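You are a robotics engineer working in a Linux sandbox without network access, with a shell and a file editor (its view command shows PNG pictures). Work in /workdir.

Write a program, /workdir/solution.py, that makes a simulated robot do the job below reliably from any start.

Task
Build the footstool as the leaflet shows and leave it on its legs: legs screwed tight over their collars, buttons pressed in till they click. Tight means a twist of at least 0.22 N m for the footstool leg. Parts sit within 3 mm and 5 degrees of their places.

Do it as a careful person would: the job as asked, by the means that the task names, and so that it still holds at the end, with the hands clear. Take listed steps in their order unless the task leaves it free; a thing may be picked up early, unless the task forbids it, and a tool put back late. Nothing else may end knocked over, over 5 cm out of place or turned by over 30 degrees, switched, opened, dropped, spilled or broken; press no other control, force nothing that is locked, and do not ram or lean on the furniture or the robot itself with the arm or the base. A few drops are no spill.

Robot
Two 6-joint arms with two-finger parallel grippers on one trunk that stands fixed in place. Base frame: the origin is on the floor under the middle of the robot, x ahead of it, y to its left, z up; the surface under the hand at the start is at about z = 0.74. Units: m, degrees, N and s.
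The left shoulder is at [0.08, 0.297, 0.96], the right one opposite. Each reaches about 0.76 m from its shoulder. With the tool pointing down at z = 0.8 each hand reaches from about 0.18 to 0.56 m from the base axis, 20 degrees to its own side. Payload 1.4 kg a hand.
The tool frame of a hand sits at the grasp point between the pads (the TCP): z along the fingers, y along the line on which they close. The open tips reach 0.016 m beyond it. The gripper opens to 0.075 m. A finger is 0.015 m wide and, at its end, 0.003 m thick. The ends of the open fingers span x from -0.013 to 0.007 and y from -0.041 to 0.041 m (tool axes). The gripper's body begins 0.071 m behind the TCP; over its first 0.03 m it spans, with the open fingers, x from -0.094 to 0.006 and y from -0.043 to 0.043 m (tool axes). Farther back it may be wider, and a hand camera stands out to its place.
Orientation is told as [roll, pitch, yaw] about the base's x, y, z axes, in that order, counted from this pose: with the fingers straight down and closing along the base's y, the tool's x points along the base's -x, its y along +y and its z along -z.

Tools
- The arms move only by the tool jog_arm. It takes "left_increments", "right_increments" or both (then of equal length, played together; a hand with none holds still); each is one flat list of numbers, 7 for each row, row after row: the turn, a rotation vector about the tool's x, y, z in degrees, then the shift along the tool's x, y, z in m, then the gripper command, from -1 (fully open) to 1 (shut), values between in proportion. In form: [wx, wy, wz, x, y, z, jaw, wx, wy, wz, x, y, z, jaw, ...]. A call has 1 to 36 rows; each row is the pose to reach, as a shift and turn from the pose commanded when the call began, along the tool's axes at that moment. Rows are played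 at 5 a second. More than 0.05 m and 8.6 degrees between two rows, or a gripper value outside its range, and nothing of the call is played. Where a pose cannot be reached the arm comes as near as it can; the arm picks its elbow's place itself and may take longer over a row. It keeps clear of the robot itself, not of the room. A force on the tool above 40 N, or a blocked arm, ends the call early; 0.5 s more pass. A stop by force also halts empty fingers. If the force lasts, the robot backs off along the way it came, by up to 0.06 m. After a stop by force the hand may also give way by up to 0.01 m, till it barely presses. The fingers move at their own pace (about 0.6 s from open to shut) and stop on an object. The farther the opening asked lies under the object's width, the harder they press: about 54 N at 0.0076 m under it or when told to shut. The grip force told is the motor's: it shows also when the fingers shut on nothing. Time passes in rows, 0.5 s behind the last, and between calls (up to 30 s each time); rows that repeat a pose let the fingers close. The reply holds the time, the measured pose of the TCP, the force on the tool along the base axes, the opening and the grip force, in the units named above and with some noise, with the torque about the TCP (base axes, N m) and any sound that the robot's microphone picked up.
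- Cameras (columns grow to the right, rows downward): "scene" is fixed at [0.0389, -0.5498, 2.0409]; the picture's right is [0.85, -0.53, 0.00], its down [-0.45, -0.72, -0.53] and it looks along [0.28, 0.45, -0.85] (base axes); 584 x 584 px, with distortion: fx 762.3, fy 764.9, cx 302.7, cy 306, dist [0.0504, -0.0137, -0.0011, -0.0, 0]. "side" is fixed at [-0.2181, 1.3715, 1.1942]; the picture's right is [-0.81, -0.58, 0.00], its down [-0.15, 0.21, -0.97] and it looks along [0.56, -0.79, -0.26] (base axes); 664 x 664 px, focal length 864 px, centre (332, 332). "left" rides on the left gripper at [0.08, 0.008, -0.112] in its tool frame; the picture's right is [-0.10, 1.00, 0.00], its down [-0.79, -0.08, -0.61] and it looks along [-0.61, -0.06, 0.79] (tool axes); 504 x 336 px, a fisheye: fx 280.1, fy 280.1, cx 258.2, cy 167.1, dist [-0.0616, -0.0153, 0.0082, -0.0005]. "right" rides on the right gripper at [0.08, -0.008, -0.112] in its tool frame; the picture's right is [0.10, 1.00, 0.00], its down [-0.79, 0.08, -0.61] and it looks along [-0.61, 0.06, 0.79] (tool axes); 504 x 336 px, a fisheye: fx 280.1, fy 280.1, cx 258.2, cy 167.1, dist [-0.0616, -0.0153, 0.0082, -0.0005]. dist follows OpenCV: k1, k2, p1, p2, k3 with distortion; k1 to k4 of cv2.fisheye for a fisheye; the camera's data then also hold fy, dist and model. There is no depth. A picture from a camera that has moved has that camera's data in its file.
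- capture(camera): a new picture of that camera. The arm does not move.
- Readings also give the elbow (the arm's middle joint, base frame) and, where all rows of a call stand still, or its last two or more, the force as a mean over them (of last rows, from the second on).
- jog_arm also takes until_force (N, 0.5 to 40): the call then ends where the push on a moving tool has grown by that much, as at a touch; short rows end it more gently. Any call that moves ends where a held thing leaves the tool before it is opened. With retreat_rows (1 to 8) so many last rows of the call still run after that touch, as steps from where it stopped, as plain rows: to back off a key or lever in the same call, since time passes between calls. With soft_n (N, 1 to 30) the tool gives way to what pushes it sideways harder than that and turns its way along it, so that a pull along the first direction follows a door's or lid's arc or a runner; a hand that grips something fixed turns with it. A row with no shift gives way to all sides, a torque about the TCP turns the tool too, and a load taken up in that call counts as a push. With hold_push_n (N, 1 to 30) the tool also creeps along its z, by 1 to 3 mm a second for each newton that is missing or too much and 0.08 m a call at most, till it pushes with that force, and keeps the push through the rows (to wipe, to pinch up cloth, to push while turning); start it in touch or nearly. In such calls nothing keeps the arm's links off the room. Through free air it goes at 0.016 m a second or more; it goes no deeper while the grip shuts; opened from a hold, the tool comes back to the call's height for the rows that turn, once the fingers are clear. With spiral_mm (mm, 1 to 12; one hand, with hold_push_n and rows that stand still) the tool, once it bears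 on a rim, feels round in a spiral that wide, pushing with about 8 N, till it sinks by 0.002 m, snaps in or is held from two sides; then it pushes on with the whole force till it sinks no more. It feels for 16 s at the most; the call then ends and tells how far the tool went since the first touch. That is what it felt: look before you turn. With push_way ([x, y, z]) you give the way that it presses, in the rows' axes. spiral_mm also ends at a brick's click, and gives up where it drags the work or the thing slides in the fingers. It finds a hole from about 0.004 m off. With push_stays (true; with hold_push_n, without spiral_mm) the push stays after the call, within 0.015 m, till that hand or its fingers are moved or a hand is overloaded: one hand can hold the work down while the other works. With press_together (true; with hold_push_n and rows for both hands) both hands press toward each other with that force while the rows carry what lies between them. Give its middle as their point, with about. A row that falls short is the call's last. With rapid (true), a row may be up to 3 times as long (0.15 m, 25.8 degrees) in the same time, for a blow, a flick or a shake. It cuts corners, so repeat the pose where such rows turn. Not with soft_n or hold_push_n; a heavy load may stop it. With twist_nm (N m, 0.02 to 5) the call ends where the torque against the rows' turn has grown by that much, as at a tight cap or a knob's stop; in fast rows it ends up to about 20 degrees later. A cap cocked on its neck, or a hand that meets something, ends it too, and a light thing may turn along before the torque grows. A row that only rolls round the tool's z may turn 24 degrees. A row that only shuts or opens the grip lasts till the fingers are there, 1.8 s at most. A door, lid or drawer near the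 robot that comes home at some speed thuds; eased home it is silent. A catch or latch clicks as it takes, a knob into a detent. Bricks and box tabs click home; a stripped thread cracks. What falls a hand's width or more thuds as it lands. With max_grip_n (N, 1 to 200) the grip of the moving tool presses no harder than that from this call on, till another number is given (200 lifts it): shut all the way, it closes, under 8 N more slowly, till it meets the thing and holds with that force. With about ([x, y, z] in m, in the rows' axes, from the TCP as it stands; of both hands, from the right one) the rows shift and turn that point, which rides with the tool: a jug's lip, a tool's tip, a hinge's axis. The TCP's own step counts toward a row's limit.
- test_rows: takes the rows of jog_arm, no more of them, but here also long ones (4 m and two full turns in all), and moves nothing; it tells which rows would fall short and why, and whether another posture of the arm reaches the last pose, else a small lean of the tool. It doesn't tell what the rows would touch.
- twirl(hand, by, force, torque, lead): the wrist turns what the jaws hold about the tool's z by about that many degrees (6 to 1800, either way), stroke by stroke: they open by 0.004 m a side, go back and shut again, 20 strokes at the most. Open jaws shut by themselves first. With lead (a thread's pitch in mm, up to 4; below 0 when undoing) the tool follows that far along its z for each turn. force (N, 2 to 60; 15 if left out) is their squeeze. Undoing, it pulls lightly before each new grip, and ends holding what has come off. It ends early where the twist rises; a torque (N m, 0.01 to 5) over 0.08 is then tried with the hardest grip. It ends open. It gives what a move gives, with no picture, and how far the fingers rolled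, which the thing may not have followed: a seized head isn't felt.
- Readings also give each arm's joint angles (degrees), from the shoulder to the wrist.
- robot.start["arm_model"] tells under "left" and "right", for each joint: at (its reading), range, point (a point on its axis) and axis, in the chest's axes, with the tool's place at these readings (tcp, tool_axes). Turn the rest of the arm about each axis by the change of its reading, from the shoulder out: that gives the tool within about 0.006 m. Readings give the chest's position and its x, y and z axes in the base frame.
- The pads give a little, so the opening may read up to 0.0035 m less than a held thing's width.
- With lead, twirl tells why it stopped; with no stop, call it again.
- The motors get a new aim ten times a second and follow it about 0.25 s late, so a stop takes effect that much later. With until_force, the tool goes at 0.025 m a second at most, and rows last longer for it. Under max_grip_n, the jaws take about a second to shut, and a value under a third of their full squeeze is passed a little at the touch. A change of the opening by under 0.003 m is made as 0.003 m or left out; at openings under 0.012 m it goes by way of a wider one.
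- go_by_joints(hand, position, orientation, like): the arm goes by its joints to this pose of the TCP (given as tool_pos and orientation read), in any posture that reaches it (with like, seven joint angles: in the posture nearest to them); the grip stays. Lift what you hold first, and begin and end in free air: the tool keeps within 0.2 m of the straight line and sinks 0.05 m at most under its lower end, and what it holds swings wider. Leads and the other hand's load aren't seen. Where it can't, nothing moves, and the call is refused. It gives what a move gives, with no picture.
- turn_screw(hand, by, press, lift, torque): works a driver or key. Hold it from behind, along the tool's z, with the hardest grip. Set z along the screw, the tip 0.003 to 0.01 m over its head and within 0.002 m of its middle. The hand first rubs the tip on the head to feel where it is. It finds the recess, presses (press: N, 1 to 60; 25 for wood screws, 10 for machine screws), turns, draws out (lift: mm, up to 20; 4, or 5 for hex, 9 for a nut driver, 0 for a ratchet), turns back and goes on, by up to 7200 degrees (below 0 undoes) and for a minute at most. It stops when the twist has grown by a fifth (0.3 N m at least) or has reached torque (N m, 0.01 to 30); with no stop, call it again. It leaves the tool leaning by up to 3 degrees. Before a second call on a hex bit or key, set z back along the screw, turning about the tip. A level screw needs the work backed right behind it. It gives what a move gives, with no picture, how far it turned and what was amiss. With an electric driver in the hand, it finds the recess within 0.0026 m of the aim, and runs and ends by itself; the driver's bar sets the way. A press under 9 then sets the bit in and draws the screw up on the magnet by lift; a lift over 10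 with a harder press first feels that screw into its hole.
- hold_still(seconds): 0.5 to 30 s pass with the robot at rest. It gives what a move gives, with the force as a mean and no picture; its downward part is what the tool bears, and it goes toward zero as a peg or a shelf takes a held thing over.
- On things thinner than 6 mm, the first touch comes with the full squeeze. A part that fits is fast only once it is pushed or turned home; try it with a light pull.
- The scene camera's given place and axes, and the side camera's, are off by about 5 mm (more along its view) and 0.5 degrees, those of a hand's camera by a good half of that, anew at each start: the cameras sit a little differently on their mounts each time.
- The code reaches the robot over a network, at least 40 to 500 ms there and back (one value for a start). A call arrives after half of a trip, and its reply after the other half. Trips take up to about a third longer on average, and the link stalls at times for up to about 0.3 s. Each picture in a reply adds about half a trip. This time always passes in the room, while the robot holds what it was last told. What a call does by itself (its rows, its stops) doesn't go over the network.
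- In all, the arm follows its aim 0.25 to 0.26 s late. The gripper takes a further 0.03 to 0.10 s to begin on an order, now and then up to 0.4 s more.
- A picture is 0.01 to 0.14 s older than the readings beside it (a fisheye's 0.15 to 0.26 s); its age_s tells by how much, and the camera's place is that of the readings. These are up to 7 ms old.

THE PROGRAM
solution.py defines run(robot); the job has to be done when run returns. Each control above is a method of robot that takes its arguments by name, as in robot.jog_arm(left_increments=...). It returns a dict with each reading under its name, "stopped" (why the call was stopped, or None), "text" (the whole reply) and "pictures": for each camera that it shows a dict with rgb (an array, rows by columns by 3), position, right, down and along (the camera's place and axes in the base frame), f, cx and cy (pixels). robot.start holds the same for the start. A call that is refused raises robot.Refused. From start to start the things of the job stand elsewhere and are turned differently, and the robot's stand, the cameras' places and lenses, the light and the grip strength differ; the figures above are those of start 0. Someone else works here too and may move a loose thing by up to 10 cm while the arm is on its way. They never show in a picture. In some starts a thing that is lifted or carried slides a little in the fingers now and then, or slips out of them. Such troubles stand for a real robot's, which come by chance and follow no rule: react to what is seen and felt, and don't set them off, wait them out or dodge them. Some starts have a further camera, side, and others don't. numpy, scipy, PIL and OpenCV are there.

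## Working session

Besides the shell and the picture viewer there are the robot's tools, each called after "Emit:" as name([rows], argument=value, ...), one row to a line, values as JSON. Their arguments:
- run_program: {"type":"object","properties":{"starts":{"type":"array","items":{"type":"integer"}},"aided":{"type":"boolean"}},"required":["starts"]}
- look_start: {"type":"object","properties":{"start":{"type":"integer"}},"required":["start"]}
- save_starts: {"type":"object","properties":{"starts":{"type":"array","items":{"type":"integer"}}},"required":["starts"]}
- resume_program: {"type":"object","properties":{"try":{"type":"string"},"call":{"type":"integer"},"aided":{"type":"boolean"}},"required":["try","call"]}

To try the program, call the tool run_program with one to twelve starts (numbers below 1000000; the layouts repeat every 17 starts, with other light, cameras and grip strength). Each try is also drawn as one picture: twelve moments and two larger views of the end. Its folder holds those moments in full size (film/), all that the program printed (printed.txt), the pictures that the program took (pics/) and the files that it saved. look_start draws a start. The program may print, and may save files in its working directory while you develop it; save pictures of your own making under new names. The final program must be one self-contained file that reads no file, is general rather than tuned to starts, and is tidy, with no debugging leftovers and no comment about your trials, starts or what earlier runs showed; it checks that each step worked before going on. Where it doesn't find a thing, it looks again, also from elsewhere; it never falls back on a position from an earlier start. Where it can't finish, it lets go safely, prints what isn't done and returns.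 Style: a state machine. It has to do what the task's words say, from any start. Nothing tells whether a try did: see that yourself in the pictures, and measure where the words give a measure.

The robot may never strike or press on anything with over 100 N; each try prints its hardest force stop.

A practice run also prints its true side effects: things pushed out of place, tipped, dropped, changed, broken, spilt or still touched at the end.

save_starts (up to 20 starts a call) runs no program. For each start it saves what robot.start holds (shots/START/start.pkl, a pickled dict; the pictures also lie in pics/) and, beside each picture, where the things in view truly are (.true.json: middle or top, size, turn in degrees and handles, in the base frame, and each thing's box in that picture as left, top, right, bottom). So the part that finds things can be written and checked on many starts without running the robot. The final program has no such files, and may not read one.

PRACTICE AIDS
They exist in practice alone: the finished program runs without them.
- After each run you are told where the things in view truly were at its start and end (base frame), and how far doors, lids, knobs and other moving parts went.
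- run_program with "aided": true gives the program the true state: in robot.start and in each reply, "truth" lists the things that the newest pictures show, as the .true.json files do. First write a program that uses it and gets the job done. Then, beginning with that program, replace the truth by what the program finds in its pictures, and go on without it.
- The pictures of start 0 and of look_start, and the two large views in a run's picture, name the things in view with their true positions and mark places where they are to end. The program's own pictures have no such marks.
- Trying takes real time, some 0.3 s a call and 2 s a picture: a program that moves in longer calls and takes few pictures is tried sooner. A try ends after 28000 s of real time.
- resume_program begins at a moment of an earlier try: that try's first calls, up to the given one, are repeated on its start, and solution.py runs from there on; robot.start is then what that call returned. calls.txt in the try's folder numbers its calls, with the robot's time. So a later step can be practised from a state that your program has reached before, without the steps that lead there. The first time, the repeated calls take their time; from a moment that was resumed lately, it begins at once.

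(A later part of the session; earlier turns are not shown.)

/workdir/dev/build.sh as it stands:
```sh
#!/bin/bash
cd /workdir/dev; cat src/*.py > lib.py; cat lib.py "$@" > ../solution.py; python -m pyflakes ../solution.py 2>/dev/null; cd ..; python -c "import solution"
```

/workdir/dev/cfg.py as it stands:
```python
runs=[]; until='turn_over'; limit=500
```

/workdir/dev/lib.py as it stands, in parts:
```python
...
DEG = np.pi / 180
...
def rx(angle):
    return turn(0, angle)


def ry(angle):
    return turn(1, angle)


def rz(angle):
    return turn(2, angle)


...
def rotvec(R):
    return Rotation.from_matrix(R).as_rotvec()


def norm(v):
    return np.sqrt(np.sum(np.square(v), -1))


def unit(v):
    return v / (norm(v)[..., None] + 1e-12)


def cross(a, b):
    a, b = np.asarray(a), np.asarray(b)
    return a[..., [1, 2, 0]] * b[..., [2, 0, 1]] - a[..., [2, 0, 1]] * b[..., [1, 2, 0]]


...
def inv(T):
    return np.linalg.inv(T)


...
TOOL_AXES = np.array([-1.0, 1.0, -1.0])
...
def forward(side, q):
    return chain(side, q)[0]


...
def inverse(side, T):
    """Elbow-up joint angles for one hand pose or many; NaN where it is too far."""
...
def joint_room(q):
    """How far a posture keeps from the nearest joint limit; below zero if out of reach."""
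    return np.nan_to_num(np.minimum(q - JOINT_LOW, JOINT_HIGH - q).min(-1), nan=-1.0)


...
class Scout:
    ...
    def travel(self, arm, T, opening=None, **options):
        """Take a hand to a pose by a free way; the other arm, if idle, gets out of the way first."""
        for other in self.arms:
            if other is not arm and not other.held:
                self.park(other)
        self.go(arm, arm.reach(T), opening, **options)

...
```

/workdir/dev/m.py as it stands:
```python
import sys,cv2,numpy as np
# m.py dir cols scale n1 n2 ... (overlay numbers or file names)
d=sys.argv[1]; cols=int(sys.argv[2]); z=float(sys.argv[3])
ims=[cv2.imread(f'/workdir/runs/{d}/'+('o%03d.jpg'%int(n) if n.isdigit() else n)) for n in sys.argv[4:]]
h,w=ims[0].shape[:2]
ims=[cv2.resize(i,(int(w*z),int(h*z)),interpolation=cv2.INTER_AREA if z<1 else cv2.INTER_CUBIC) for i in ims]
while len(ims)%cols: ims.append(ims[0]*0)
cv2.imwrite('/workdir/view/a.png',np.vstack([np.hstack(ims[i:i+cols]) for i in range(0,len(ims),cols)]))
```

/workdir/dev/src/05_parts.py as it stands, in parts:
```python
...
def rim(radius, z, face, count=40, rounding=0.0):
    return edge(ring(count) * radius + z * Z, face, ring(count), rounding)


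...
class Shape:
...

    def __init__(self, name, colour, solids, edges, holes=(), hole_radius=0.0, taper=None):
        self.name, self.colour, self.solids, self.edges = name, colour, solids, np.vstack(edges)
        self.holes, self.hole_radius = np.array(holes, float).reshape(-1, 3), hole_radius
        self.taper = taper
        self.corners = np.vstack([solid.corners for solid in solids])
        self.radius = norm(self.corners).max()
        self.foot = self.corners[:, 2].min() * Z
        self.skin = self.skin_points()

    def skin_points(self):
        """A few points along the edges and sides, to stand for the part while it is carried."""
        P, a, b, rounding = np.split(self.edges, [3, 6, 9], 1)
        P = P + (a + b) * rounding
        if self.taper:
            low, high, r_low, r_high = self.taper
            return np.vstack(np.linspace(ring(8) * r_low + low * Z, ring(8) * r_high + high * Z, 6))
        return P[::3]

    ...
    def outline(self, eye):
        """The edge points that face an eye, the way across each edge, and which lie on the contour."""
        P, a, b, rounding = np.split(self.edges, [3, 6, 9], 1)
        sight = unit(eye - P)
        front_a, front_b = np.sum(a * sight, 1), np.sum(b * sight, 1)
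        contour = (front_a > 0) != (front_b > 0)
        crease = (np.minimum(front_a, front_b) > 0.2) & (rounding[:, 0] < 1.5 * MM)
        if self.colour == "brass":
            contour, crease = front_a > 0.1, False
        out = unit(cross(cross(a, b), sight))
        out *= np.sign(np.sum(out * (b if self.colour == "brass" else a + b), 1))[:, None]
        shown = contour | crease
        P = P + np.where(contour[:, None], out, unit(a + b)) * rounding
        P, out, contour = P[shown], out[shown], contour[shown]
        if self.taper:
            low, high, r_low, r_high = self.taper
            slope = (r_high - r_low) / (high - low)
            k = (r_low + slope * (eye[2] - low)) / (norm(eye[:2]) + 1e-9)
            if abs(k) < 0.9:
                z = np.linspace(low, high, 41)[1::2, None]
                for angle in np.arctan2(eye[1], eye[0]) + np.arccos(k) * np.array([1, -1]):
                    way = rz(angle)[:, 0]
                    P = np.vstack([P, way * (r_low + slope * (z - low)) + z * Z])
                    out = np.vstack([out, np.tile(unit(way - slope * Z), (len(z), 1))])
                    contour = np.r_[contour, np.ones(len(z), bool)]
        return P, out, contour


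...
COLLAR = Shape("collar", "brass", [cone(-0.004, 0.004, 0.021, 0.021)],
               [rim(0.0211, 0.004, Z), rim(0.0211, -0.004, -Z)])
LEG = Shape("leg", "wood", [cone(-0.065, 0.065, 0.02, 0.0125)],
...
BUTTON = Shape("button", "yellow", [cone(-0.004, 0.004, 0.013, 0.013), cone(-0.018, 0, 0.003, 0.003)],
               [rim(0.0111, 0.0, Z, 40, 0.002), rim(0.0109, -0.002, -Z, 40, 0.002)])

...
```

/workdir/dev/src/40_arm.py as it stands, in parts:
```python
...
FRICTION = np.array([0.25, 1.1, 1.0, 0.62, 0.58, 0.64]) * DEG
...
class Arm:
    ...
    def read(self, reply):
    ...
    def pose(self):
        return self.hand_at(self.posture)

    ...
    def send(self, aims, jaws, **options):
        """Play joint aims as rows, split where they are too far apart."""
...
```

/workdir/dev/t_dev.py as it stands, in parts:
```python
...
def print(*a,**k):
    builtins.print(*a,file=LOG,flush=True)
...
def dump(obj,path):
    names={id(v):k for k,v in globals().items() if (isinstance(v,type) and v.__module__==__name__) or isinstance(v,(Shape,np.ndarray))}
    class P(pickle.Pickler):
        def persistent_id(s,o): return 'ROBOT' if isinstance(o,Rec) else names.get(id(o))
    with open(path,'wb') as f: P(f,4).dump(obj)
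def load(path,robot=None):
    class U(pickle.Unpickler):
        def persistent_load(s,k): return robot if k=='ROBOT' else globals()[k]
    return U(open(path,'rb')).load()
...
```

```bash
cd /workdir && cat > dev/x_fine.py <<'EOF'
def experiment(job,state):
    a=job.arms[1]
    f=job.frame
    T=pose([0.42,0.2,0.86],ry(-15*DEG))
    job.travel(a,T,0.03)
    L=[]
    def step(d,rest=2,tag=''):
        aim=a.aim+d
        a.send([aim]*(1+rest),[a.jaw]*(1+rest))
        L.append((tag,a.aim.copy(),a.q.copy(),a.force.copy(),a.torque.copy(),a.robot.t))
    s=np.array([.04,.12,.12,.08,.08,.08])*DEG
    for i in range(3): step(0*s,tag='still')
    for i in range(30): step(s,tag='up')
    for i in range(3): step(0*s,tag='still')
    for i in range(34): step(-s,tag='down')
    for i in range(3): step(0*s,rest=10,tag='still')
    # dither
    c=a.aim+FRICTION
    for k in range(8):
        c=c+s*(1 if k<4 else -1)
        rows=[c+FRICTION*(-1)**i*amp for i,amp in enumerate(np.linspace(2.2,.8,16))]+[c]*3
        a.send(rows,[a.jaw]*len(rows))
        L.append(('dither1',a.aim.copy(),a.q.copy(),a.force.copy(),a.torque.copy(),a.robot.t))
    for k in range(8):
        c=c+s*(1 if k<4 else -1)
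        rows=[c+FRICTION*(-1)**i*amp for i,amp in enumerate(np.linspace(1.4,.7,14)) for _ in range(2)]+[c]*3
        a.send(rows,[a.jaw]*len(rows))
        L.append(('dither2',a.aim.copy(),a.q.copy(),a.force.copy(),a.torque.copy(),a.robot.t))
    pickle.dump(L,open('fine.pkl','wb'))
EOF
echo "runs=['015']; until='turn_over'; limit=500" > dev/cfg.py; dev/build.sh t_dev.py x_fine.py; tail -3 runs/015_start9/calls.txt
```

```text
196 409.8 s jog_arm
197 410.2 s capture
198 412.1 s hold_still
```

Emit:
resume_program(try="015_start9", call=39, aided=true)

```text
start 9: the program ran to its end; ended at 334 s after 90 calls; force stops 0; side effects: none; picture: runs/016_start9/film.png
truly, at the start (base frame, m): footstool frame middle [0.404, 0.225, 0.762], turned -92.0 degrees; leg collar middle [0.566, 0.254, 0.744], turned 13.0 degrees; leg collar middle [0.657, -0.154, 0.744], turned -11.0 degrees; leg collar middle [0.519, -0.106, 0.744], turned -168.0 degrees; leg collar middle [0.481, -0.272, 0.744], turned -164.0 degrees; footstool slat middle [0.256, 0.32, 0.746], turned 1.0 degrees; footstool slat middle [0.259, 0.105, 0.746], turned 0.0 degrees; footstool pad middle [0.432, 0.586, 0.767], turned 29.0 degrees; footstool leg middle [0.571, 0.041, 0.805], turned 135.0 degrees; footstool leg middle [0.36, -0.307, 0.805], turned 72.0 degrees; footstool leg middle [0.409, -0.005, 0.805], turned -177.0 degrees; footstool leg middle [0.467, -0.176, 0.805], turned -9.0 degrees; footstool button middle [0.538, -0.019, 0.751], turned -105.0 degrees; footstool button middle [0.592, -0.16, 0.751], turned 142.0 degrees; footstool button middle [0.295, -0.267, 0.751], turned -93.0 degrees; footstool button middle [0.405, 0.047, 0.751], turned 78.0 degrees
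truly, at the end (base frame, m): footstool frame middle [0.404, 0.225, 0.762], turned -92.0 degrees; leg collar middle [0.566, 0.254, 0.744], turned 13.0 degrees; leg collar middle [0.657, -0.154, 0.744], turned -11.0 degrees; leg collar middle [0.519, -0.106, 0.744], turned -168.0 degrees; leg collar middle [0.481, -0.272, 0.744], turned -164.0 degrees; footstool slat middle [0.256, 0.32, 0.746], turned 1.0 degrees; footstool slat middle [0.259, 0.105, 0.746], turned 0.0 degrees; footstool pad middle [0.432, 0.586, 0.767], turned 29.0 degrees; footstool leg middle [0.571, 0.041, 0.805], turned 135.0 degrees; footstool leg middle [0.36, -0.307, 0.805], turned 72.0 degrees; footstool leg middle [0.409, -0.005, 0.805], turned -177.0 degrees; footstool leg middle [0.467, -0.176, 0.805], turned -9.0 degrees; footstool button middle [0.538, -0.019, 0.751], turned -105.0 degrees; footstool button middle [0.592, -0.16, 0.751], turned 142.0 degrees; footstool button middle [0.295, -0.267, 0.751], turned -93.0 degrees; footstool button middle [0.405, 0.047, 0.751], turned 78.0 degrees
resumed /workdir/runs/015_start9/state_39_97.6.pkl 0.0038
ended None t 333.7 real 253 cpu 1
```

```bash
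cd /workdir && python - <<'EOF'
import pickle,numpy as np
np.set_printoptions(precision=2,suppress=True,linewidth=190)
L=pickle.load(open('runs/016_start9/fine.pkl','rb'))
D=np.pi/180
q0=L[0][2]
for i,(t,aim,q,f,m,tt) in enumerate(L):
    print(t[:7].ljust(7),'%.1f'%tt,'q',(q-q0)/D,'aim-q',(aim-q)/D)
EOF
```

```text
still   103.4 q [0. 0. 0. 0. 0. 0.] aim-q [ 0.28  1.23 -1.44 -0.7   0.64 -0.02]
still   104.9 q [-0.02 -0.01  0.01 -0.06  0.06  0.01] aim-q [ 0.31  1.23 -1.45 -0.63  0.58 -0.02]
still   106.5 q [-0.03 -0.02 -0.02 -0.09  0.07  0.01] aim-q [ 0.31  1.25 -1.42 -0.61  0.58 -0.03]
up      108.2 q [ 0.01  0.45 -0.29 -0.36  0.08 -0.01] aim-q [ 0.31  0.89 -1.03 -0.25  0.64  0.07]
up      109.8 q [ 0.08  0.52 -0.39 -0.38  0.14  0.  ] aim-q [ 0.28  0.95 -0.81 -0.16  0.66  0.14]
up      111.4 q [ 0.23  0.56 -0.41 -0.37  0.16 -0.02] aim-q [ 0.17  1.03 -0.67 -0.08  0.73  0.24]
up      113.0 q [ 0.23  0.82 -0.42 -0.37  0.27 -0.01] aim-q [ 0.22  0.88 -0.54 -0.01  0.69  0.32]
up      114.6 q [ 0.22  0.84 -0.43 -0.37  0.49  0.19] aim-q [ 0.26  0.98 -0.41  0.07  0.56  0.2 ]
up      116.2 q [ 0.31  0.86 -0.44 -0.39  0.48  0.19] aim-q [ 0.21  1.09 -0.28  0.17  0.64  0.27]
up      117.7 q [ 0.39  0.88 -0.42 -0.4   0.48  0.17] aim-q [ 0.18  1.18 -0.18  0.26  0.73  0.38]
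up      119.3 q [ 0.4   1.27 -0.42 -0.4   0.75  0.2 ] aim-q [ 0.2   0.91 -0.06  0.35  0.53  0.42]
up      120.9 q [ 0.41  1.29 -0.42 -0.38  0.75  0.2 ] aim-q [0.23 1.02 0.06 0.41 0.61 0.5 ]
up      122.4 q [ 0.58  1.68 -0.4  -0.37  0.74  0.19] aim-q [0.1  0.75 0.16 0.47 0.7  0.6 ]
up      124.1 q [ 0.6   1.68 -0.38 -0.36  0.75  0.18] aim-q [0.12 0.86 0.26 0.55 0.78 0.69]
up      125.8 q [ 0.71  1.71 -0.36 -0.33  0.78  0.21] aim-q [0.05 0.96 0.36 0.59 0.82 0.74]
up      127.4 q [ 0.71  1.76 -0.34 -0.33  1.06  0.37] aim-q [0.09 1.03 0.46 0.67 0.62 0.65]
up      129.0 q [ 0.72  2.   -0.32 -0.31  1.08  0.51] aim-q [0.12 0.91 0.56 0.74 0.68 0.59]
up      130.5 q [ 0.69  2.17 -0.33 -0.29  1.08  0.79] aim-q [0.19 0.86 0.69 0.8  0.76 0.4 ]
up      132.1 q [ 0.71  2.16 -0.13 -0.29  1.07  0.79] aim-q [0.22 0.99 0.61 0.87 0.85 0.48]
up      133.6 q [ 0.72  2.45 -0.11 -0.18  1.38  0.89] aim-q [0.25 0.81 0.71 0.84 0.62 0.46]
up      135.2 q [ 0.79  2.45  0.28 -0.18  1.39  0.97] aim-q [0.21 0.94 0.44 0.92 0.7  0.46]
up      136.8 q [ 0.83  2.48  0.39 -0.2   1.39  0.99] aim-q [0.21 1.02 0.45 1.02 0.78 0.51]
up      138.4 q [ 0.84  2.54  0.67 -0.17  1.39  0.99] aim-q [0.24 1.09 0.29 1.07 0.85 0.59]
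up      139.9 q [ 0.84  2.75  0.79 -0.16  1.4   1.1 ] aim-q [0.28 1.   0.29 1.15 0.92 0.57]
up      141.6 q [0.82 3.05 0.77 0.4  1.77 1.19] aim-q [0.35 0.81 0.43 0.67 0.63 0.56]
up      143.1 q [0.86 3.07 0.78 0.39 1.76 1.21] aim-q [0.34 0.92 0.54 0.75 0.73 0.61]
up      144.8 q [1.01 3.33 0.8  0.52 1.77 1.2 ] aim-q [0.23 0.77 0.64 0.7  0.79 0.71]
up      146.4 q [1.09 3.35 0.82 0.55 1.76 1.21] aim-q [0.19 0.88 0.74 0.75 0.89 0.78]
up      148.0 q [1.08 3.36 1.28 0.69 1.96 1.39] aim-q [0.24 0.99 0.4  0.69 0.77 0.68]
up      149.6 q [1.11 3.57 1.31 0.73 1.98 1.47] aim-q [0.25 0.89 0.49 0.74 0.82 0.67]
up      151.4 q [1.07 3.57 1.6  0.72 2.26 1.69] aim-q [0.33 1.01 0.32 0.82 0.63 0.53]
up      153.0 q [1.14 3.87 1.6  0.83 2.27 1.81] aim-q [0.31 0.84 0.44 0.8  0.69 0.49]
up      154.5 q [1.14 3.85 1.66 0.8  2.29 1.87] aim-q [0.34 0.98 0.5  0.9  0.76 0.51]
still   156.1 q [1.15 3.86 1.68 0.8  2.29 1.87] aim-q [0.33 0.96 0.48 0.9  0.75 0.52]
still   157.7 q [1.14 3.89 1.7  0.82 2.31 1.87] aim-q [0.34 0.94 0.46 0.88 0.73 0.51]
still   159.3 q [1.15 3.9  1.72 0.82 2.31 1.91] aim-q [0.34 0.93 0.44 0.88 0.74 0.48]
down    160.8 q [1.19 3.9  1.71 1.02 2.28 1.9 ] aim-q [0.25 0.81 0.33 0.61 0.69 0.41]
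down    162.4 q [1.18 3.89 1.86 0.99 2.3  1.87] aim-q [0.22 0.7  0.06 0.56 0.58 0.36]
down    164.0 q [1.19 3.9  1.87 1.   2.29 1.9 ] aim-q [ 0.17  0.56 -0.07  0.46  0.51  0.24]
down    165.5 q [1.19 3.9  1.87 1.   2.29 1.9 ] aim-q [ 0.13  0.44 -0.19  0.38  0.43  0.16]
down    167.1 q [1.12 3.91 1.87 1.   2.3  1.89] aim-q [ 0.16  0.31 -0.31  0.3   0.34  0.1 ]
down    168.7 q [1.18 3.93 1.81 1.02 2.25 1.8 ] aim-q [ 0.06  0.18 -0.37  0.2   0.31  0.1 ]
down    170.3 q [1.01 3.9  1.83 1.02 2.27 1.89] aim-q [ 0.19  0.08 -0.51  0.12  0.21 -0.06]
down    172.0 q [1.03 3.9  1.81 1.02 2.28 1.88] aim-q [ 0.13 -0.03 -0.61  0.05  0.12 -0.14]
down    173.5 q [0.93 3.89 1.79 1.02 2.28 1.88] aim-q [ 0.19 -0.14 -0.71 -0.03  0.04 -0.21]
down    175.1 q [0.92 3.88 1.72 1.03 2.28 1.89] aim-q [ 0.17 -0.25 -0.76 -0.13 -0.04 -0.3 ]
down    176.8 q [1.02 3.87 1.69 1.03 2.19 1.88] aim-q [ 0.02 -0.36 -0.85 -0.2  -0.02 -0.38]
down    178.3 q [0.91 3.87 1.68 1.   2.28 1.83] aim-q [ 0.09 -0.48 -0.96 -0.26 -0.2  -0.4 ]
down    179.9 q [0.93 3.88 1.61 1.02 2.19 1.82] aim-q [ 0.04 -0.61 -1.01 -0.36 -0.18 -0.47]
down    181.5 q [0.93 3.87 1.31 1.02 2.18 1.81] aim-q [-0.   -0.72 -0.83 -0.44 -0.26 -0.55]
down    183.1 q [0.93 3.86 0.9  1.03 2.18 1.81] aim-q [-0.05 -0.83 -0.54 -0.52 -0.34 -0.62]
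down    184.7 q [0.87 3.8  0.91 1.   2.17 1.69] aim-q [-0.03 -0.89 -0.67 -0.58 -0.41 -0.59]
down    186.4 q [0.88 3.8  0.51 1.02 2.16 1.58] aim-q [-0.08 -1.01 -0.39 -0.68 -0.48 -0.56]
down    188.0 q [0.9  3.78 0.5  0.81 2.07 1.31] aim-q [-0.14 -1.12 -0.5  -0.55 -0.47 -0.37]
down    189.6 q [0.84 3.77 0.48 0.79 2.09 1.29] aim-q [-0.11 -1.23 -0.6  -0.6  -0.57 -0.43]
down    191.1 q [0.87 3.78 0.4  0.82 2.06 1.09] aim-q [-0.19 -1.35 -0.64 -0.71 -0.62 -0.3 ]
down    192.7 q [0.82 3.69 0.43 0.34 2.08 1.09] aim-q [-0.17 -1.39 -0.79 -0.32 -0.72 -0.39]
down    194.4 q [0.8  3.66 0.41 0.32 2.05 1.1 ] aim-q [-0.2  -1.48 -0.89 -0.38 -0.77 -0.47]
down    196.0 q [0.81 3.49 0.31 0.3  1.98 1.09] aim-q [-0.24 -1.42 -0.91 -0.44 -0.78 -0.55]
down    197.6 q [0.79 3.27 0.28 0.29 1.89 0.99] aim-q [-0.27 -1.33 -1.   -0.51 -0.76 -0.53]
down    199.1 q [0.79 3.23 0.28 0.21 1.79 0.89] aim-q [-0.31 -1.41 -1.12 -0.51 -0.75 -0.51]
down    200.9 q [0.78 3.18 0.03 0.24 1.67 0.79] aim-q [-0.34 -1.47 -0.99 -0.62 -0.7  -0.49]
down    202.4 q [ 0.71  3.16 -0.27  0.25  1.6   0.81] aim-q [-0.31 -1.58 -0.81 -0.71 -0.71 -0.59]
down    204.0 q [ 0.64  3.15 -0.59  0.24  1.46  0.79] aim-q [-0.27 -1.68 -0.61 -0.77 -0.66 -0.65]
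down    205.6 q [ 0.62  2.98 -0.58  0.24  1.36  0.7 ] aim-q [-0.3  -1.64 -0.74 -0.85 -0.64 -0.63]
down    207.2 q [ 0.52  2.85 -0.82 -0.09  1.29  0.69] aim-q [-0.23 -1.62 -0.62 -0.61 -0.64 -0.7 ]
down    208.8 q [ 0.54  2.58 -0.79 -0.19  1.17  0.51] aim-q [-0.3  -1.47 -0.77 -0.59 -0.61 -0.6 ]
down    210.4 q [ 0.55  2.25 -0.83 -0.29  1.    0.4 ] aim-q [-0.34 -1.26 -0.85 -0.57 -0.52 -0.57]
down    212.1 q [ 0.51  2.24 -0.9  -0.28  1.    0.37] aim-q [-0.35 -1.38 -0.9  -0.66 -0.59 -0.63]
down    213.7 q [ 0.44  2.17 -0.91 -0.28  0.9   0.3 ] aim-q [-0.32 -1.43 -1.01 -0.73 -0.57 -0.63]
still   216.8 q [ 0.42  2.15 -1.01 -0.29  0.91  0.31] aim-q [-0.3  -1.41 -0.91 -0.72 -0.58 -0.64]
still   220.0 q [ 0.4   2.11 -1.08 -0.3   0.88  0.27] aim-q [-0.28 -1.36 -0.84 -0.72 -0.56 -0.61]
still   223.2 q [ 0.35  2.05 -1.11 -0.3   0.87  0.29] aim-q [-0.23 -1.31 -0.81 -0.72 -0.55 -0.63]
dither1 229.9 q [ 0.47  2.11 -0.58 -0.49  0.97  0.19] aim-q [-0.06 -0.15 -0.22  0.18  0.01  0.19]
dither1 236.5 q [ 0.51  2.37 -1.01 -0.2   1.05  0.41] aim-q [-0.06 -0.28  0.33 -0.04  0.01  0.05]
dither1 243.1 q [ 0.56  2.48  0.08 -0.5   1.09  0.41] aim-q [-0.06 -0.27 -0.64  0.34  0.05  0.13]
dither1 249.7 q [ 0.57  2.49  0.12 -0.18  1.18  0.38] aim-q [-0.04 -0.16 -0.56  0.1   0.04  0.24]
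dither1 256.3 q [ 0.61  2.36 -0.61 -0.49  1.08  0.52] aim-q [-0.11 -0.16  0.05  0.33  0.06  0.03]
dither1 262.9 q [ 0.5   1.99 -0.3  -0.28  1.06  0.39] aim-q [-0.04  0.09 -0.38  0.04  0.    0.08]
dither1 269.6 q [ 0.39  2.   -0.59 -0.49  0.97  0.38] aim-q [ 0.02 -0.03 -0.21  0.17  0.02  0.  ]
dither1 276.2 q [ 0.53  2.02 -0.59 -0.53  0.91  0.4 ] aim-q [-0.16 -0.17 -0.33  0.14 -0.01 -0.1 ]
dither2 283.4 q [ 0.57  2.15 -0.69 -0.35  0.88  0.39] aim-q [-0.16 -0.18 -0.11  0.04  0.1  -0.01]
dither2 290.6 q [ 0.51  2.27 -0.61 -0.2   1.    0.38] aim-q [-0.06 -0.19 -0.07 -0.04  0.06  0.08]
dither2 297.8 q [ 0.52  2.68 -0.49 -0.39  1.08  0.49] aim-q [-0.02 -0.47 -0.07  0.23  0.06  0.06]
dither2 304.9 q [ 0.38  2.67 -0.23 -0.49  1.06  0.6 ] aim-q [ 0.15 -0.34 -0.21  0.42  0.16  0.02]
dither2 312.1 q [ 0.28  2.65 -1.07  0.06  1.06  0.7 ] aim-q [ 0.21 -0.45  0.51 -0.22  0.08 -0.15]
dither2 319.3 q [ 0.3   1.98 -0.31 -0.4   1.09  0.58] aim-q [ 0.15  0.1  -0.37  0.16 -0.03 -0.12]
dither2 326.5 q [ 0.36  2.08 -0.5  -0.57  1.06  0.49] aim-q [ 0.05 -0.11 -0.3   0.25 -0.07 -0.11]
dither2 333.7 q [ 0.31  2.   -0.47 -0.48  0.97  0.11] aim-q [ 0.06 -0.15 -0.45  0.08 -0.07  0.19]
```

```bash
cd /workdir && ls runs/015_start9/pics | head -60 | tr '\n' ' '; python dev/m.py 015_start9 2 0.8 64 76 100 180
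```

```text
000_left.json 000_left.png 000_right.json 000_right.png 000_scene.json 000_scene.png 000_side.json 000_side.png 007_right.json 007_right.png 010_right.json 010_right.png 013_right.json 013_right.png 015_right.json 015_right.png 018_right.json 018_right.png 021_right.json 021_right.png 023_right.json 023_right.png 026_right.json 026_right.png 030_left.json 030_left.png 033_left.json 033_left.png 036_left.json 036_left.png 038_left.json 038_left.png 041_left.json 041_left.png 044_left.json 044_left.png 047_left.json 047_left.png 049_left.json 049_left.png 055_left.json 055_left.png 063_left.json 063_left.png 066_left.json 066_left.png 069_left.json 069_left.png 080_left.json 080_left.png 084_left.json 084_left.png 092_left.json 092_left.png 095_left.json 095_left.png 099_left.json 099_left.png 107_left.json 107_left.png 
```

View /workdir/view/a.png

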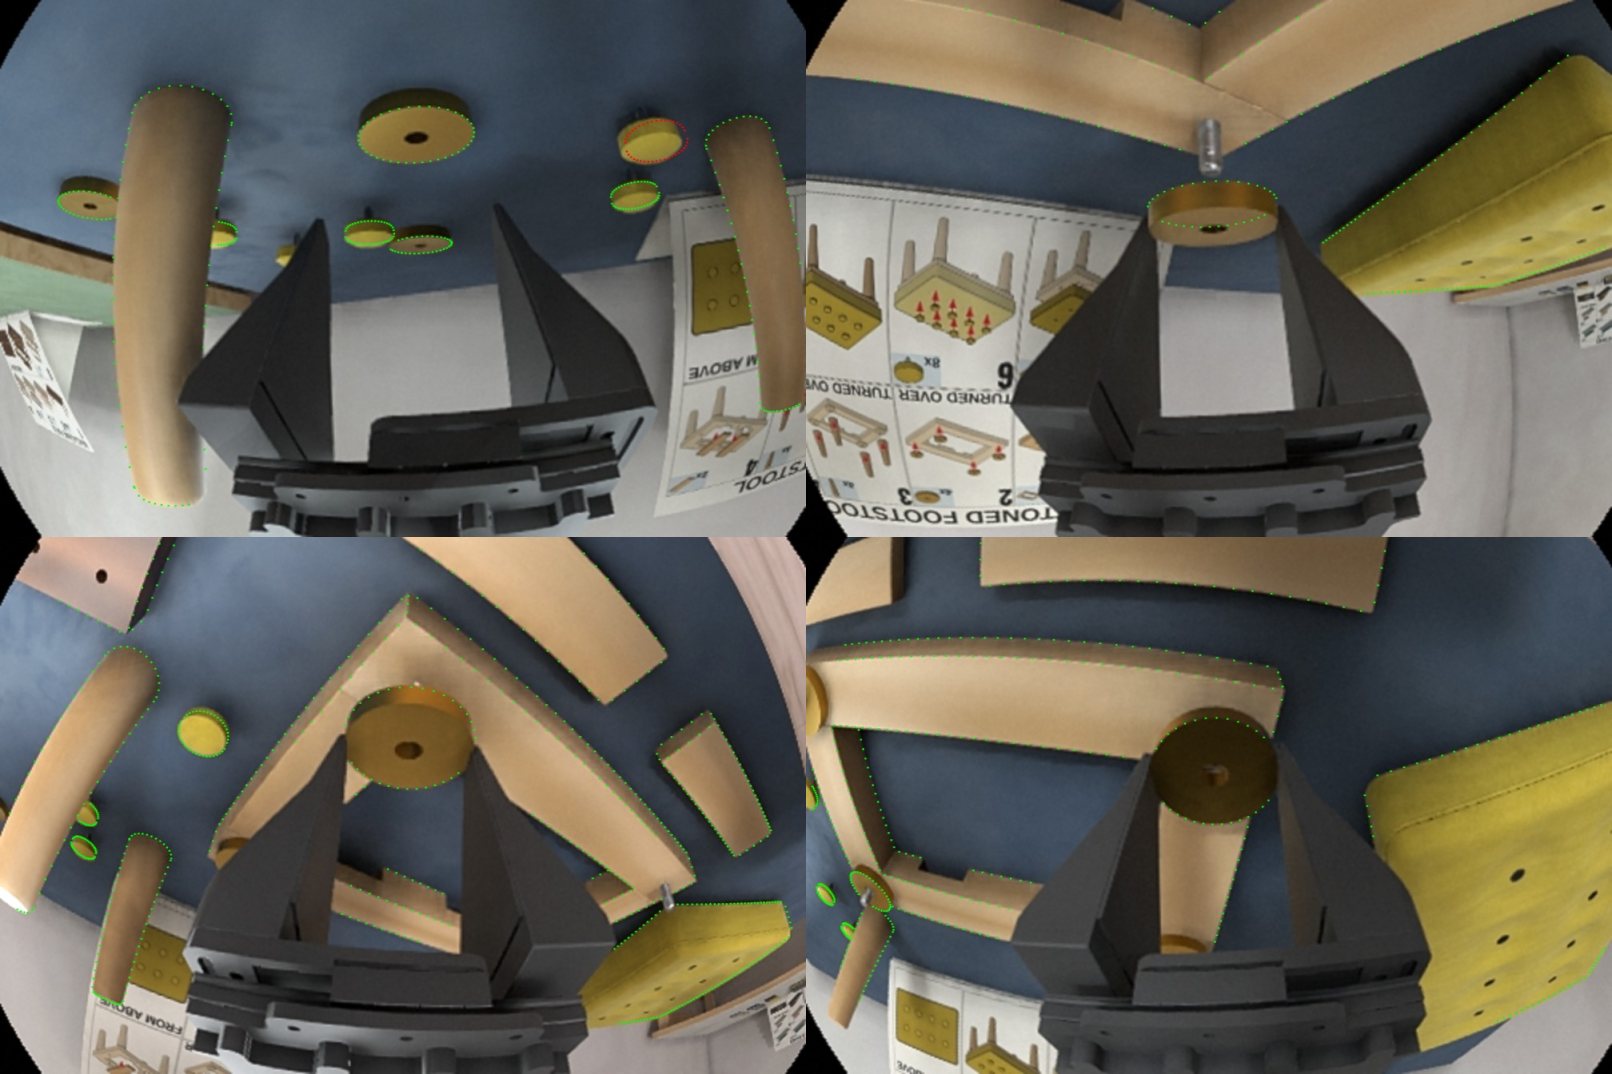

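```bash
cd /workdir && grep -n "but" runs/015_start3/log.txt | cut -c1-150 | head -50; python - <<'EOF'
import cv2,numpy as np
a=cv2.imread('runs/015_start9/pics/066_left.png'); b=cv2.imread('runs/015_start9/o064.jpg')
import glob
best=min(glob.glob('runs/015_start9/pics/*_left.png'),key=lambda f:-np.corrcoef(cv2.imread(f).ravel(),cv2.resize(b,(504,336)).ravel())[0,1]); print(best)
a=cv2.imread(best)
c=cv2.resize(a[55:140,370:445],None,fx=10,fy=10,interpolation=cv2.INTER_CUBIC)
d=cv2.resize(b[110:280,740:890],None,fx=5,fy=5,interpolation=cv2.INTER_CUBIC)
cv2.imwrite('view/a.png',np.hstack([np.clip(c*1.3,0,255).astype(np.uint8),d]))
EOF
```

```text
3:  find button rack tilt 0 [ 319.38 -256.22  749.01] match 0.89
11:  find button tilt 0 [ 588.51 -333.89  758.01] match 0.95
12:  find button tilt 0 [ 321.52 -115.55  758.02] match 0.94
13:  find button tilt 0 [ 499.59 -319.4   758.02] match 0.96
14:  find button tilt 0 [ 383.82 -450.06  758.  ] match 0.96
15:  find button tilt 0 [ 234.8  -278.28  757.98] match 0.96
16:  find button tilt 0 [ 225.3  -325.95  757.99] match 0.95
17:  find button tilt 0 [ 411.38 -248.21  758.01] match 0.96
22:  find button tilt 0 [ 432.71 -347.41  758.01] match 0.70
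24:aside button at [0.433, -0.347, 0.758] right cost 0.1 [ 0.32 -0.42  0.76]
30: see 47 r [-1.14  0.11 -0.44] but:0.71/17
31: see 49 r [-2.06  1.58 -0.31] but:0.96/23
33: see 55 r [ 0.81 -0.82  0.1 ] !but:0.33/-1
34:lost sight of the button at [0.318, -0.42, 0.758]
35:collars: the button at [0.318, -0.42, 0.758] did not stay where it was put
39:  find button tilt 43 [ 309.35 -425.32  753.5 ] match 0.88
54: see 80 r [-1.25  1.73 -0.28] !but:0.53/-1 !but:0.55/-1 !but:0.23/-1
59: see 86 r [-0.31  1.03 -0.03] !but:0.55/-1 !but:0.50/-1 !but:0.33/-1 col:0.81/22
80:lost sight of the button at [0.587, -0.333, 0.758]
81:lost sight of the button at [0.499, -0.319, 0.758]
82:lost sight of the button at [0.411, -0.248, 0.758]
85:  find button tilt 0 [ 498.38 -319.08  758.  ] match 0.88
86:  find button tilt 0 [ 586.86 -333.86  758.01] match 0.93
87:  find button tilt 178 [ 418.81 -158.26  744.05] match 0.86
89: see 121 r [-0.29 -0.15 -0.24] !but:0.40/-1
107: see 145 r [-0.41  0.26 -1.53] !but:0.54/-1
runs/015_start9/pics/084_left.png
```

View /workdir/view/a.png

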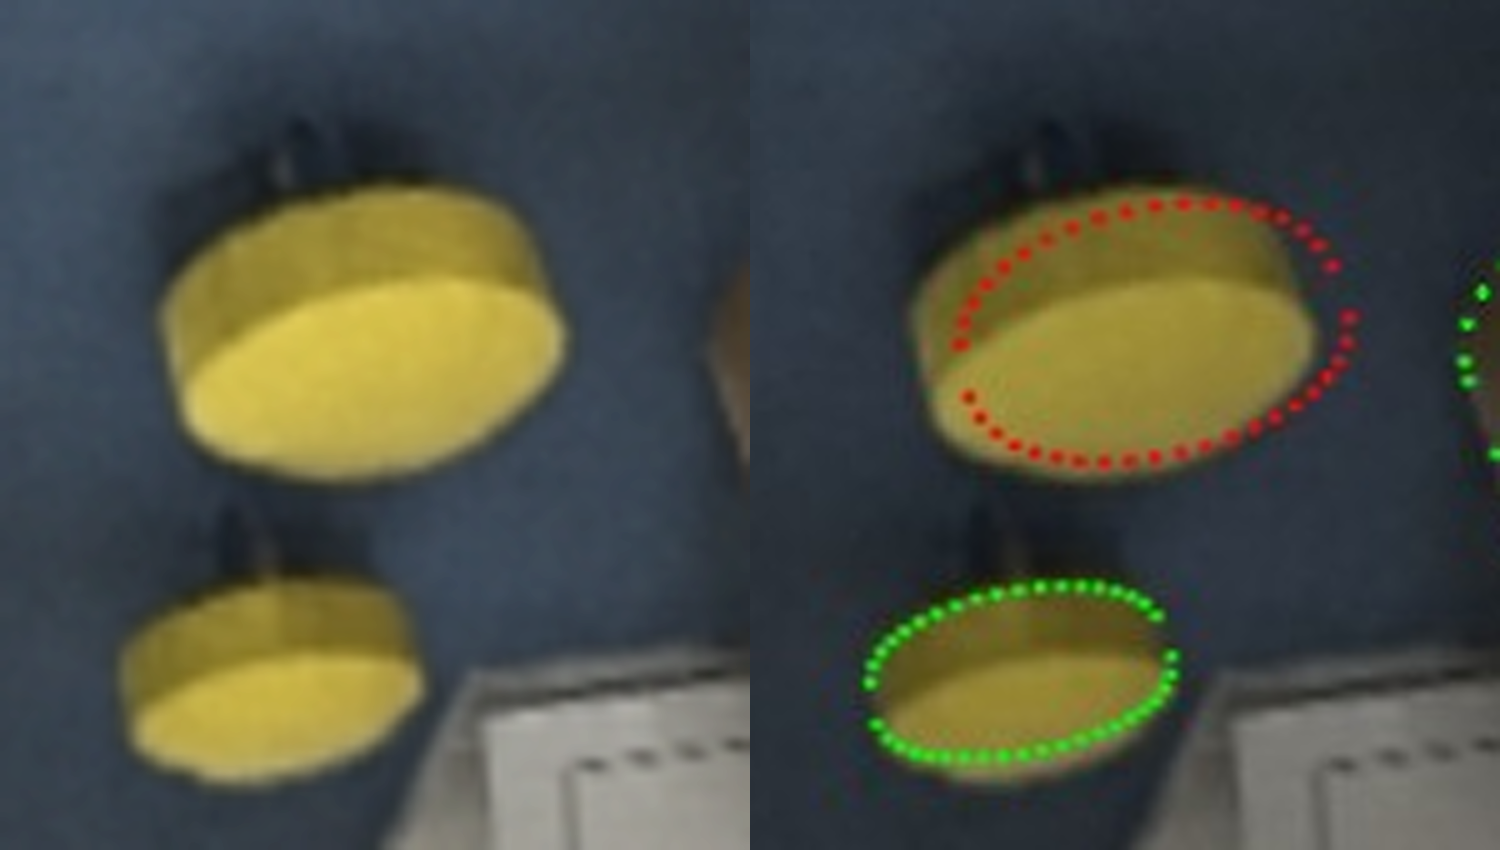

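```bash
cd /workdir && python - <<'EOF'
import re
p='dev/src/05_parts.py'; s=open(p).read()
s=s.replace('''        if self.colour == "brass":
            contour, crease = front_a > 0.1, False
        out = unit(cross(cross(a, b), sight))
        out *= np.sign(np.sum(out * (b if self.colour == "brass" else a + b), 1))[:, None]
''','''        # From afar the side of a brass part is not told from the table that it mirrors.
        face_only = self.colour == "brass" and norm(eye) > 0.21
        if face_only:
            contour, crease = front_a > 0.1, False
        out = unit(cross(cross(a, b), sight))
        out *= np.sign(np.sum(out * (b if face_only else a + b), 1))[:, None]
''')
s=s.replace("[rim(0.0111, 0.0, Z, 40, 0.002), rim(0.0109, -0.002, -Z, 40, 0.002)])","[rim(0.0125, 0.0035, Z, 40, 0.0005), rim(0.0125, -0.0035, -Z, 40, 0.0005)])")
open(p,'w').write(s)
EOF
dev/build.sh t_dev.py; cat dev/tdet.py; cd dev; (python tdet.py .8 0 2 3 6 7 8 > /tmp/a.txt &  python tdet.py .8 10 11 12 13 14 16 > /tmp/b.txt; wait); cat /tmp/a.txt /tmp/b.txt | cut -c1-200
```

```text
from off import *
import io,contextlib
for k in map(int,sys.argv[2:]):
    w,views,truth,marks=prepared(k); t=time.time()
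    b=io.StringIO()
    with contextlib.redirect_stdout(b):
        s=Search(w,views); s.find_table(); s.find(FRAME,RACK,least=.6); [w.observe(v) for v in views]; s.find(FRAME,RACK,PAD,SLAT,LEG); s.find_fixtures(); s.find_all()
    t=time.time()-t
    L=b.getvalue().splitlines()
    for v in views: w.observe(v)
    e=[(min([norm((p.place-x['centre'])[:2]) for p in w.of(truth_pose(x)[0])]+[1])/MM,x['name']) for x in truth]
    print(k,'%.1fs'%t,'missing',{sh.name:w.missing(sh) for sh in KIT if w.missing(sh)},'fix',[(f.corners.min(0)[:2],f.corners.max(0)[:2]) for f,_ in w.fixtures[1:]],compare(w,truth))
    print('\n'.join(l for l in L if .58<float(l.split()[-1])<float(sys.argv[1]) or ("button t" in l and "tilt 0" not in l and .58<float(l.split()[-1]))))
0 8.1s missing {} fix [(array([0.71, 0.12]), array([0.92, 0.58]))] shift  -0.0   0.5 rot  0.20 scale  0.26% rms 0.8 max 1.7

2 8.7s missing {} fix [(array([0.75, 0.17]), array([0.96, 0.62]))] shift   0.6   0.2 rot  0.24 scale  0.34% rms 0.9 max 1.9
  find button tilt 14 [ 489.3  -193.04  766.68] match 0.89
3 9.6s missing {} fix [(array([ 0.65, -0.17]), array([0.89, 0.27]))] shift   1.1  -1.5 rot  0.32 scale  0.44% rms 0.9 max 1.7
  find button tilt 14 [ 235.09 -279.25  757.59] match 0.88
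  find button tilt 12 [ 411.78 -249.36  757.81] match 0.88
  find button tilt 0 [ 587.66 -334.08  757.98] match 0.74
  find button tilt 0 [ 432.81 -348.76  758.01] match 0.69
6 8.5s missing {} fix [(array([ 0.67, -0.21]), array([0.89, 0.21]))] shift   0.8  -1.7 rot  0.17 scale  0.22% rms 0.8 max 1.5
  find button tilt 12 [ 212.98 -268.2   757.21] match 0.87
7 11.0s missing {} fix [(array([ 0.71, -0.06]), array([0.93, 0.37]))] shift   1.0   1.6 rot  0.29 scale  0.26% rms 0.7 max 1.5
  find button tilt 10 [593.29 -12.23 758.06] match 0.85
  find button tilt 0 [ 478.42 -196.25  765.87] match 0.77
  find button tilt 4 [ 494.39 -107.01  764.47] match 0.72
8 10.6s missing {} fix [(array([ 0.75, -0.11]), array([0.97, 0.31]))] shift   0.7  -3.7 rot  0.16 scale  0.33% rms 0.6 max 1.0
  find button tilt 11 [ 522.27 -277.19  758.66] match 0.79
10 9.2s missing {} fix [(array([ 0.71, -0.03]), array([0.93, 0.4 ]))] shift  -0.0  -0.3 rot  0.05 scale  0.12% rms 1.0 max 2.8
  find button tilt 46 [431.64 -90.55 752.87] match 0.87
  find button tilt 9 [ 264.33 -115.39  756.6 ] match 0.90
11 10.7s missing {} fix [(array([0.56, 0.1 ]), array([0.83, 0.6 ]))] shift   0.3   0.2 rot  0.25 scale  0.25% rms 0.7 max 1.6
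  find button tilt 12 [502.61 175.95 755.75] match 0.85
  find button tilt 4 [ 447.53 -122.5   762.07] match 0.81
  find button tilt 13 [ 171.71 -144.22  757.28] match 0.80
  find collar tilt 0 [ 435.79 -122.28  743.92] match 0.78
12 16.2s missing {'button': 3} fix [(array([0.69, 0.02]), array([0.93, 0.46]))] shift   0.8  -0.4 rot  0.16 scale  0.36% rms 0.7 max 1.5
  find button tilt 14 [ 474.06 -161.25  757.94] match 0.87
  find button tilt 0 [ 697.78 -211.45  757.96] match 0.77
  find button tilt 44 [ 581.41 -296.91  753.56] match 0.74
13 10.3s missing {} fix [(array([ 0.61, -0.15]), array([0.83, 0.27]))] shift   0.4  -2.2 rot  0.15 scale  0.18% rms 0.6 max 1.0
  find button tilt 45 [ 462.22 -312.4   753.18] match 0.88
  find button tilt 11 [ 180.93 -128.81  755.94] match 0.82
  find button tilt 13 [ 366.38 -243.27  756.61] match 0.81
  find button tilt 0 [ 423.85 -226.87  757.88] match 0.75
14 10.1s missing {} fix [(array([ 0.7 , -0.19]), array([0.93, 0.24])), (array([0.77, 0.45]), array([0.83, 0.65]))] shift  -0.6  -0.4 rot  0.06 scale  0.29% rms 0.8 max 1.8
  find button tilt 10 [376.85 -53.05 757.03] match 0.89
  find button tilt 15 [ 478.67 -135.66  757.8 ] match 0.88
  find button tilt 14 [ 480.18 -194.94  757.05] match 0.87
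16 9.2s missing {} fix [(array([ 0.68, -0.01]), array([0.93, 0.42]))] shift   0.9   0.2 rot  0.07 scale  0.28% rms 0.8 max 1.4
  find button tilt 46 [307.68   7.9  752.47] match 0.90
```

```bash
cd /workdir && python - <<'EOF'
p='dev/src/05_parts.py'; s=open(p).read()
s=s.replace('''        # From afar the side of a brass part is not told from the table that it mirrors.
        face_only = self.colour == "brass" and norm(eye) > 0.21
        if face_only:
            contour, crease = front_a > 0.1, False
        out = unit(cross(cross(a, b), sight))
        out *= np.sign(np.sum(out * (b if face_only else a + b), 1))[:, None]
''','''        out = unit(cross(cross(a, b), sight))
        out *= np.sign(np.sum(out * (a + b), 1))[:, None]
''')
s=s.replace('''holes=(), hole_radius=0.0, taper=None):''','''holes=(), hole_radius=0.0, taper=None, blurred=None):''')
s=s.replace('''        self.taper = taper
''','''        self.taper, self.blurred = taper, blurred
''')
s=s.replace('''        P, a, b, rounding = np.split(self.edges, [3, 6, 9], 1)
        sight =''','''        # Where a disc's side is only a few pixels wide, the disc looks thinner than it is.
        thin = self.blurred and norm(eye[:2]) / norm(eye) ** 2 < 3.0
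        P, a, b, rounding = np.split(np.vstack(self.blurred) if thin else self.edges, [3, 6, 9], 1)
        sight =''')
s=s.replace("[rim(0.0125, 0.0035, Z, 40, 0.0005), rim(0.0125, -0.0035, -Z, 40, 0.0005)])","""[rim(0.0125, 0.0035, Z, 40, 0.0005), rim(0.0125, -0.0035, -Z, 40, 0.0005)],
               blurred=[rim(0.0111, 0.0, Z, 40, 0.002), rim(0.0109, -0.002, -Z, 40, 0.002)])""")
s=s.replace("[rim(0.0211, 0.004, Z), rim(0.0211, -0.004, -Z)])","""[rim(0.0211, 0.004, Z), rim(0.0211, -0.004, -Z)],
               blurred=[rim(0.0211, 0.004, Z), rim(0.0211, 0.004, -Z)])""")
open(p,'w').write(s)
EOF
dev/build.sh t_dev.py; cd dev; (python tdet.py .8 0 2 3 6 7 8 > /tmp/a.txt &  python tdet.py .8 10 11 12 13 14 16 > /tmp/b.txt; wait); cat /tmp/a.txt /tmp/b.txt | sed 's/fix.*shift/shift/' | cut -c1-200
```

```text
0 8.3s missing {} shift   0.0   0.5 rot  0.20 scale  0.24% rms 0.7 max 1.7

2 6.9s missing {} shift   0.7   0.2 rot  0.24 scale  0.32% rms 0.9 max 1.9

3 8.3s missing {} shift   1.2  -1.5 rot  0.32 scale  0.44% rms 0.8 max 1.6
  find button tilt 0 [ 433.39 -348.43  758.07] match 0.69
6 7.0s missing {} shift   0.9  -1.8 rot  0.17 scale  0.25% rms 0.7 max 1.4

7 8.6s missing {} shift   1.0   1.4 rot  0.30 scale  0.26% rms 0.7 max 1.5

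8 9.0s missing {} shift   0.7  -3.8 rot  0.16 scale  0.31% rms 0.6 max 1.0

10 7.7s missing {} shift  -0.0  -0.3 rot  0.05 scale  0.08% rms 1.1 max 3.3
  find button tilt 43 [432.42 -90.78 753.25] match 0.87
11 6.9s missing {} shift   0.3   0.2 rot  0.25 scale  0.23% rms 0.7 max 1.6

12 9.1s missing {} shift   1.1  -0.1 rot  0.16 scale  0.38% rms 0.9 max 2.7
  find button tilt 7 [ 748.54 -193.45  761.94] match 0.87
  find button tilt 20 [510.61  22.57 759.99] match 0.77
13 7.2s missing {} shift   0.4  -2.2 rot  0.15 scale  0.17% rms 0.6 max 1.0
  find button tilt 42 [ 462.82 -312.63  753.59] match 0.89
14 7.1s missing {} shift  -0.6  -0.4 rot  0.06 scale  0.27% rms 0.8 max 1.8

16 7.9s missing {} shift   0.9   0.2 rot  0.08 scale  0.27% rms 0.8 max 1.4
  find button tilt 43 [306.92   7.95 752.93] match 0.89
```

```bash
cd /workdir && grep -h STOP runs/015_*/log.txt | cut -c1-700; ls runs/015_start9/film; python - <<'EOF'
import cv2,numpy as np,glob
F=sorted(glob.glob('shots/*/pics/*side.png'))[:3]+['start0/pics/000_side.png']
print(F)
cv2.imwrite('view/a.png',np.hstack([cv2.resize(cv2.imread(f),(500,500)) for f in F]))
EOF
```

```text
STOP ['time: 270.5', "right hand out of reach, approached as far as the arm can: row 4 (row 4: the arm would meet the robot's body; short by 0.004 m and 1.0 degrees)", "right joints allow a turn about the tool's z of: [210.0, 0.0]"] [ 45.19  20.64  48.88 -84.61  34.3   76.28] [ 44.95  22.29  49.32 -85.83  35.1   75.6 ] [-0.2  0.7  2. ]
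STOP ['time: 345.2', "left hand out of reach, approached as far as the arm can: row 32 (row 32: the arm would meet the robot's body; short by 0.021 m and 4.0 degrees)", "left joints allow a turn about the tool's z of: [50.0, -190.0]"] [-63.47  38.19   3.79 -42.11 -11.27 -67.01] [-66.85  41.69   0.88 -47.36 -12.05 -70.07] [-1.8  3.6  0.7]
STOP ['time: 349.5', "left hand out of reach, approached as far as the arm can: row 3 (row 3: the arm would meet the robot's body; short by 0.003 m and 4.0 degrees)", "left joints allow a turn about the tool's z of: [0.0, -180.0]"] [-64.73  42.41  -2.49 -40.1   -8.19 -52.91] [-67.46  50.64 -13.97 -35.86  -1.32 -23.68] [-1.4  4.9 -0.1]
00_0s.png
01_25s.png
02_48s.png
03_71s.png
04_103s.png
05_123s.png
06_154s.png
07_181s.png
08_226s.png
09_280s.png
10_332s.png
11_412s.png
['shots/0/pics/000_side.png', 'shots/1/pics/000_side.png', 'shots/10/pics/000_side.png', 'start0/pics/000_side.png']
```

View /workdir/view/a.png

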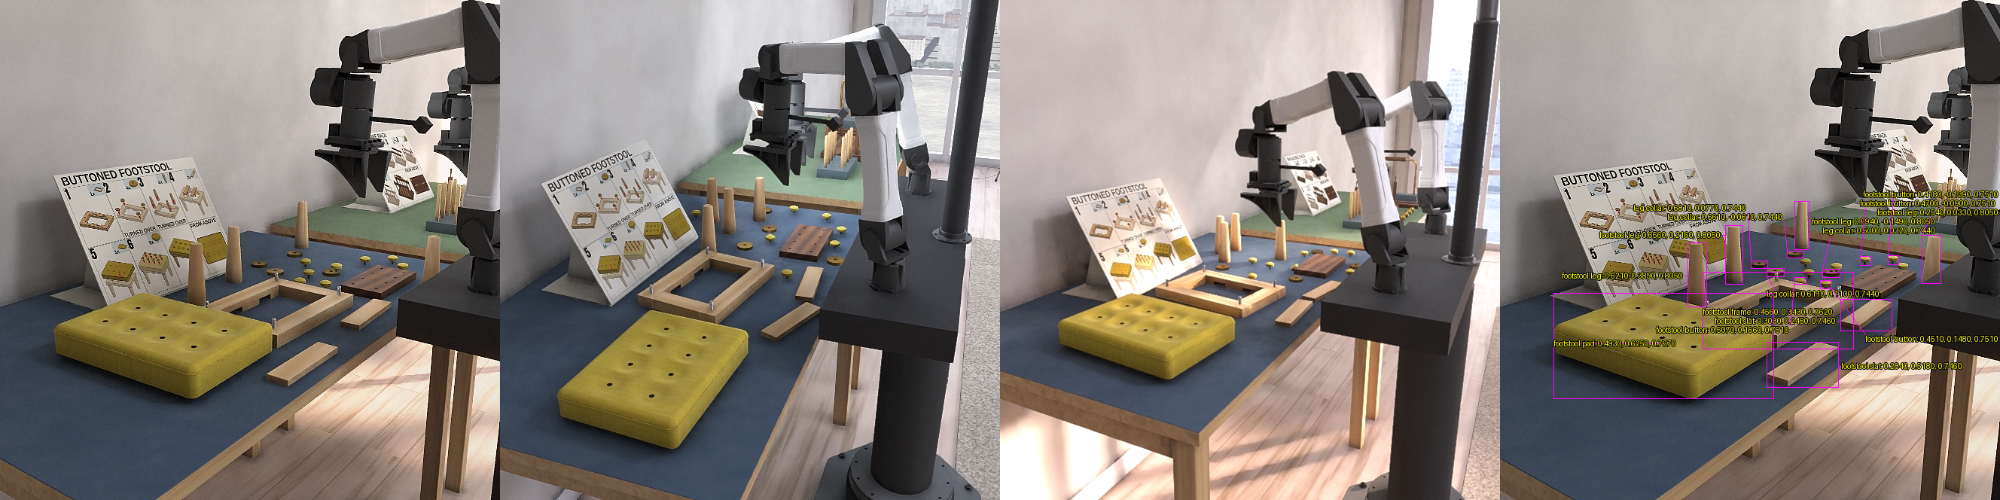

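```bash
cd /workdir && cat > dev/x_body.py <<'EOF'
def experiment(job,state):
    a=job.arms[1]; r=a.robot; d=np.random.default_rng(1); L=[]
    for y0 in (0.05,0.4):
      job.travel(a,pose([0.36,y0,0.95]),0.05)
      while len(L)<(450 if y0<.1 else 650):
        T=pose([d.uniform(.1,.33),d.uniform(-.2,.25) if y0<.1 else d.uniform(.2,.6),d.choice([d.uniform(.75,.8),d.uniform(.75,1.05)])],rz(d.uniform(-170,60)*DEG if y0<.1 else d.uniform(-100,130)*DEG)@ry(d.normal(0,20)*DEG)@rx(d.normal(0,10)*DEG))
        q=inverse('left',T)
        if joint_room(q)<4*DEG: continue
        n=[]
        for k in (.3,.6,.8,1):
            s=inv(forward('left',a.aim))@forward('left',a.aim+k*(q-a.aim))
            n+=[*(rotvec(s[:3,:3])*TOOL_AXES/DEG),*(s[:3,3]*TOOL_AXES),-.3]
        try: x=r.test_rows(left_increments=[float(v) for v in n])
        except r.Refused as e: print(e); continue
        L.append((q,x['text']))
    pickle.dump(L,open('body.pkl','wb'))
EOF
dev/build.sh t_dev.py x_body.py
```

```text
(no output)
```

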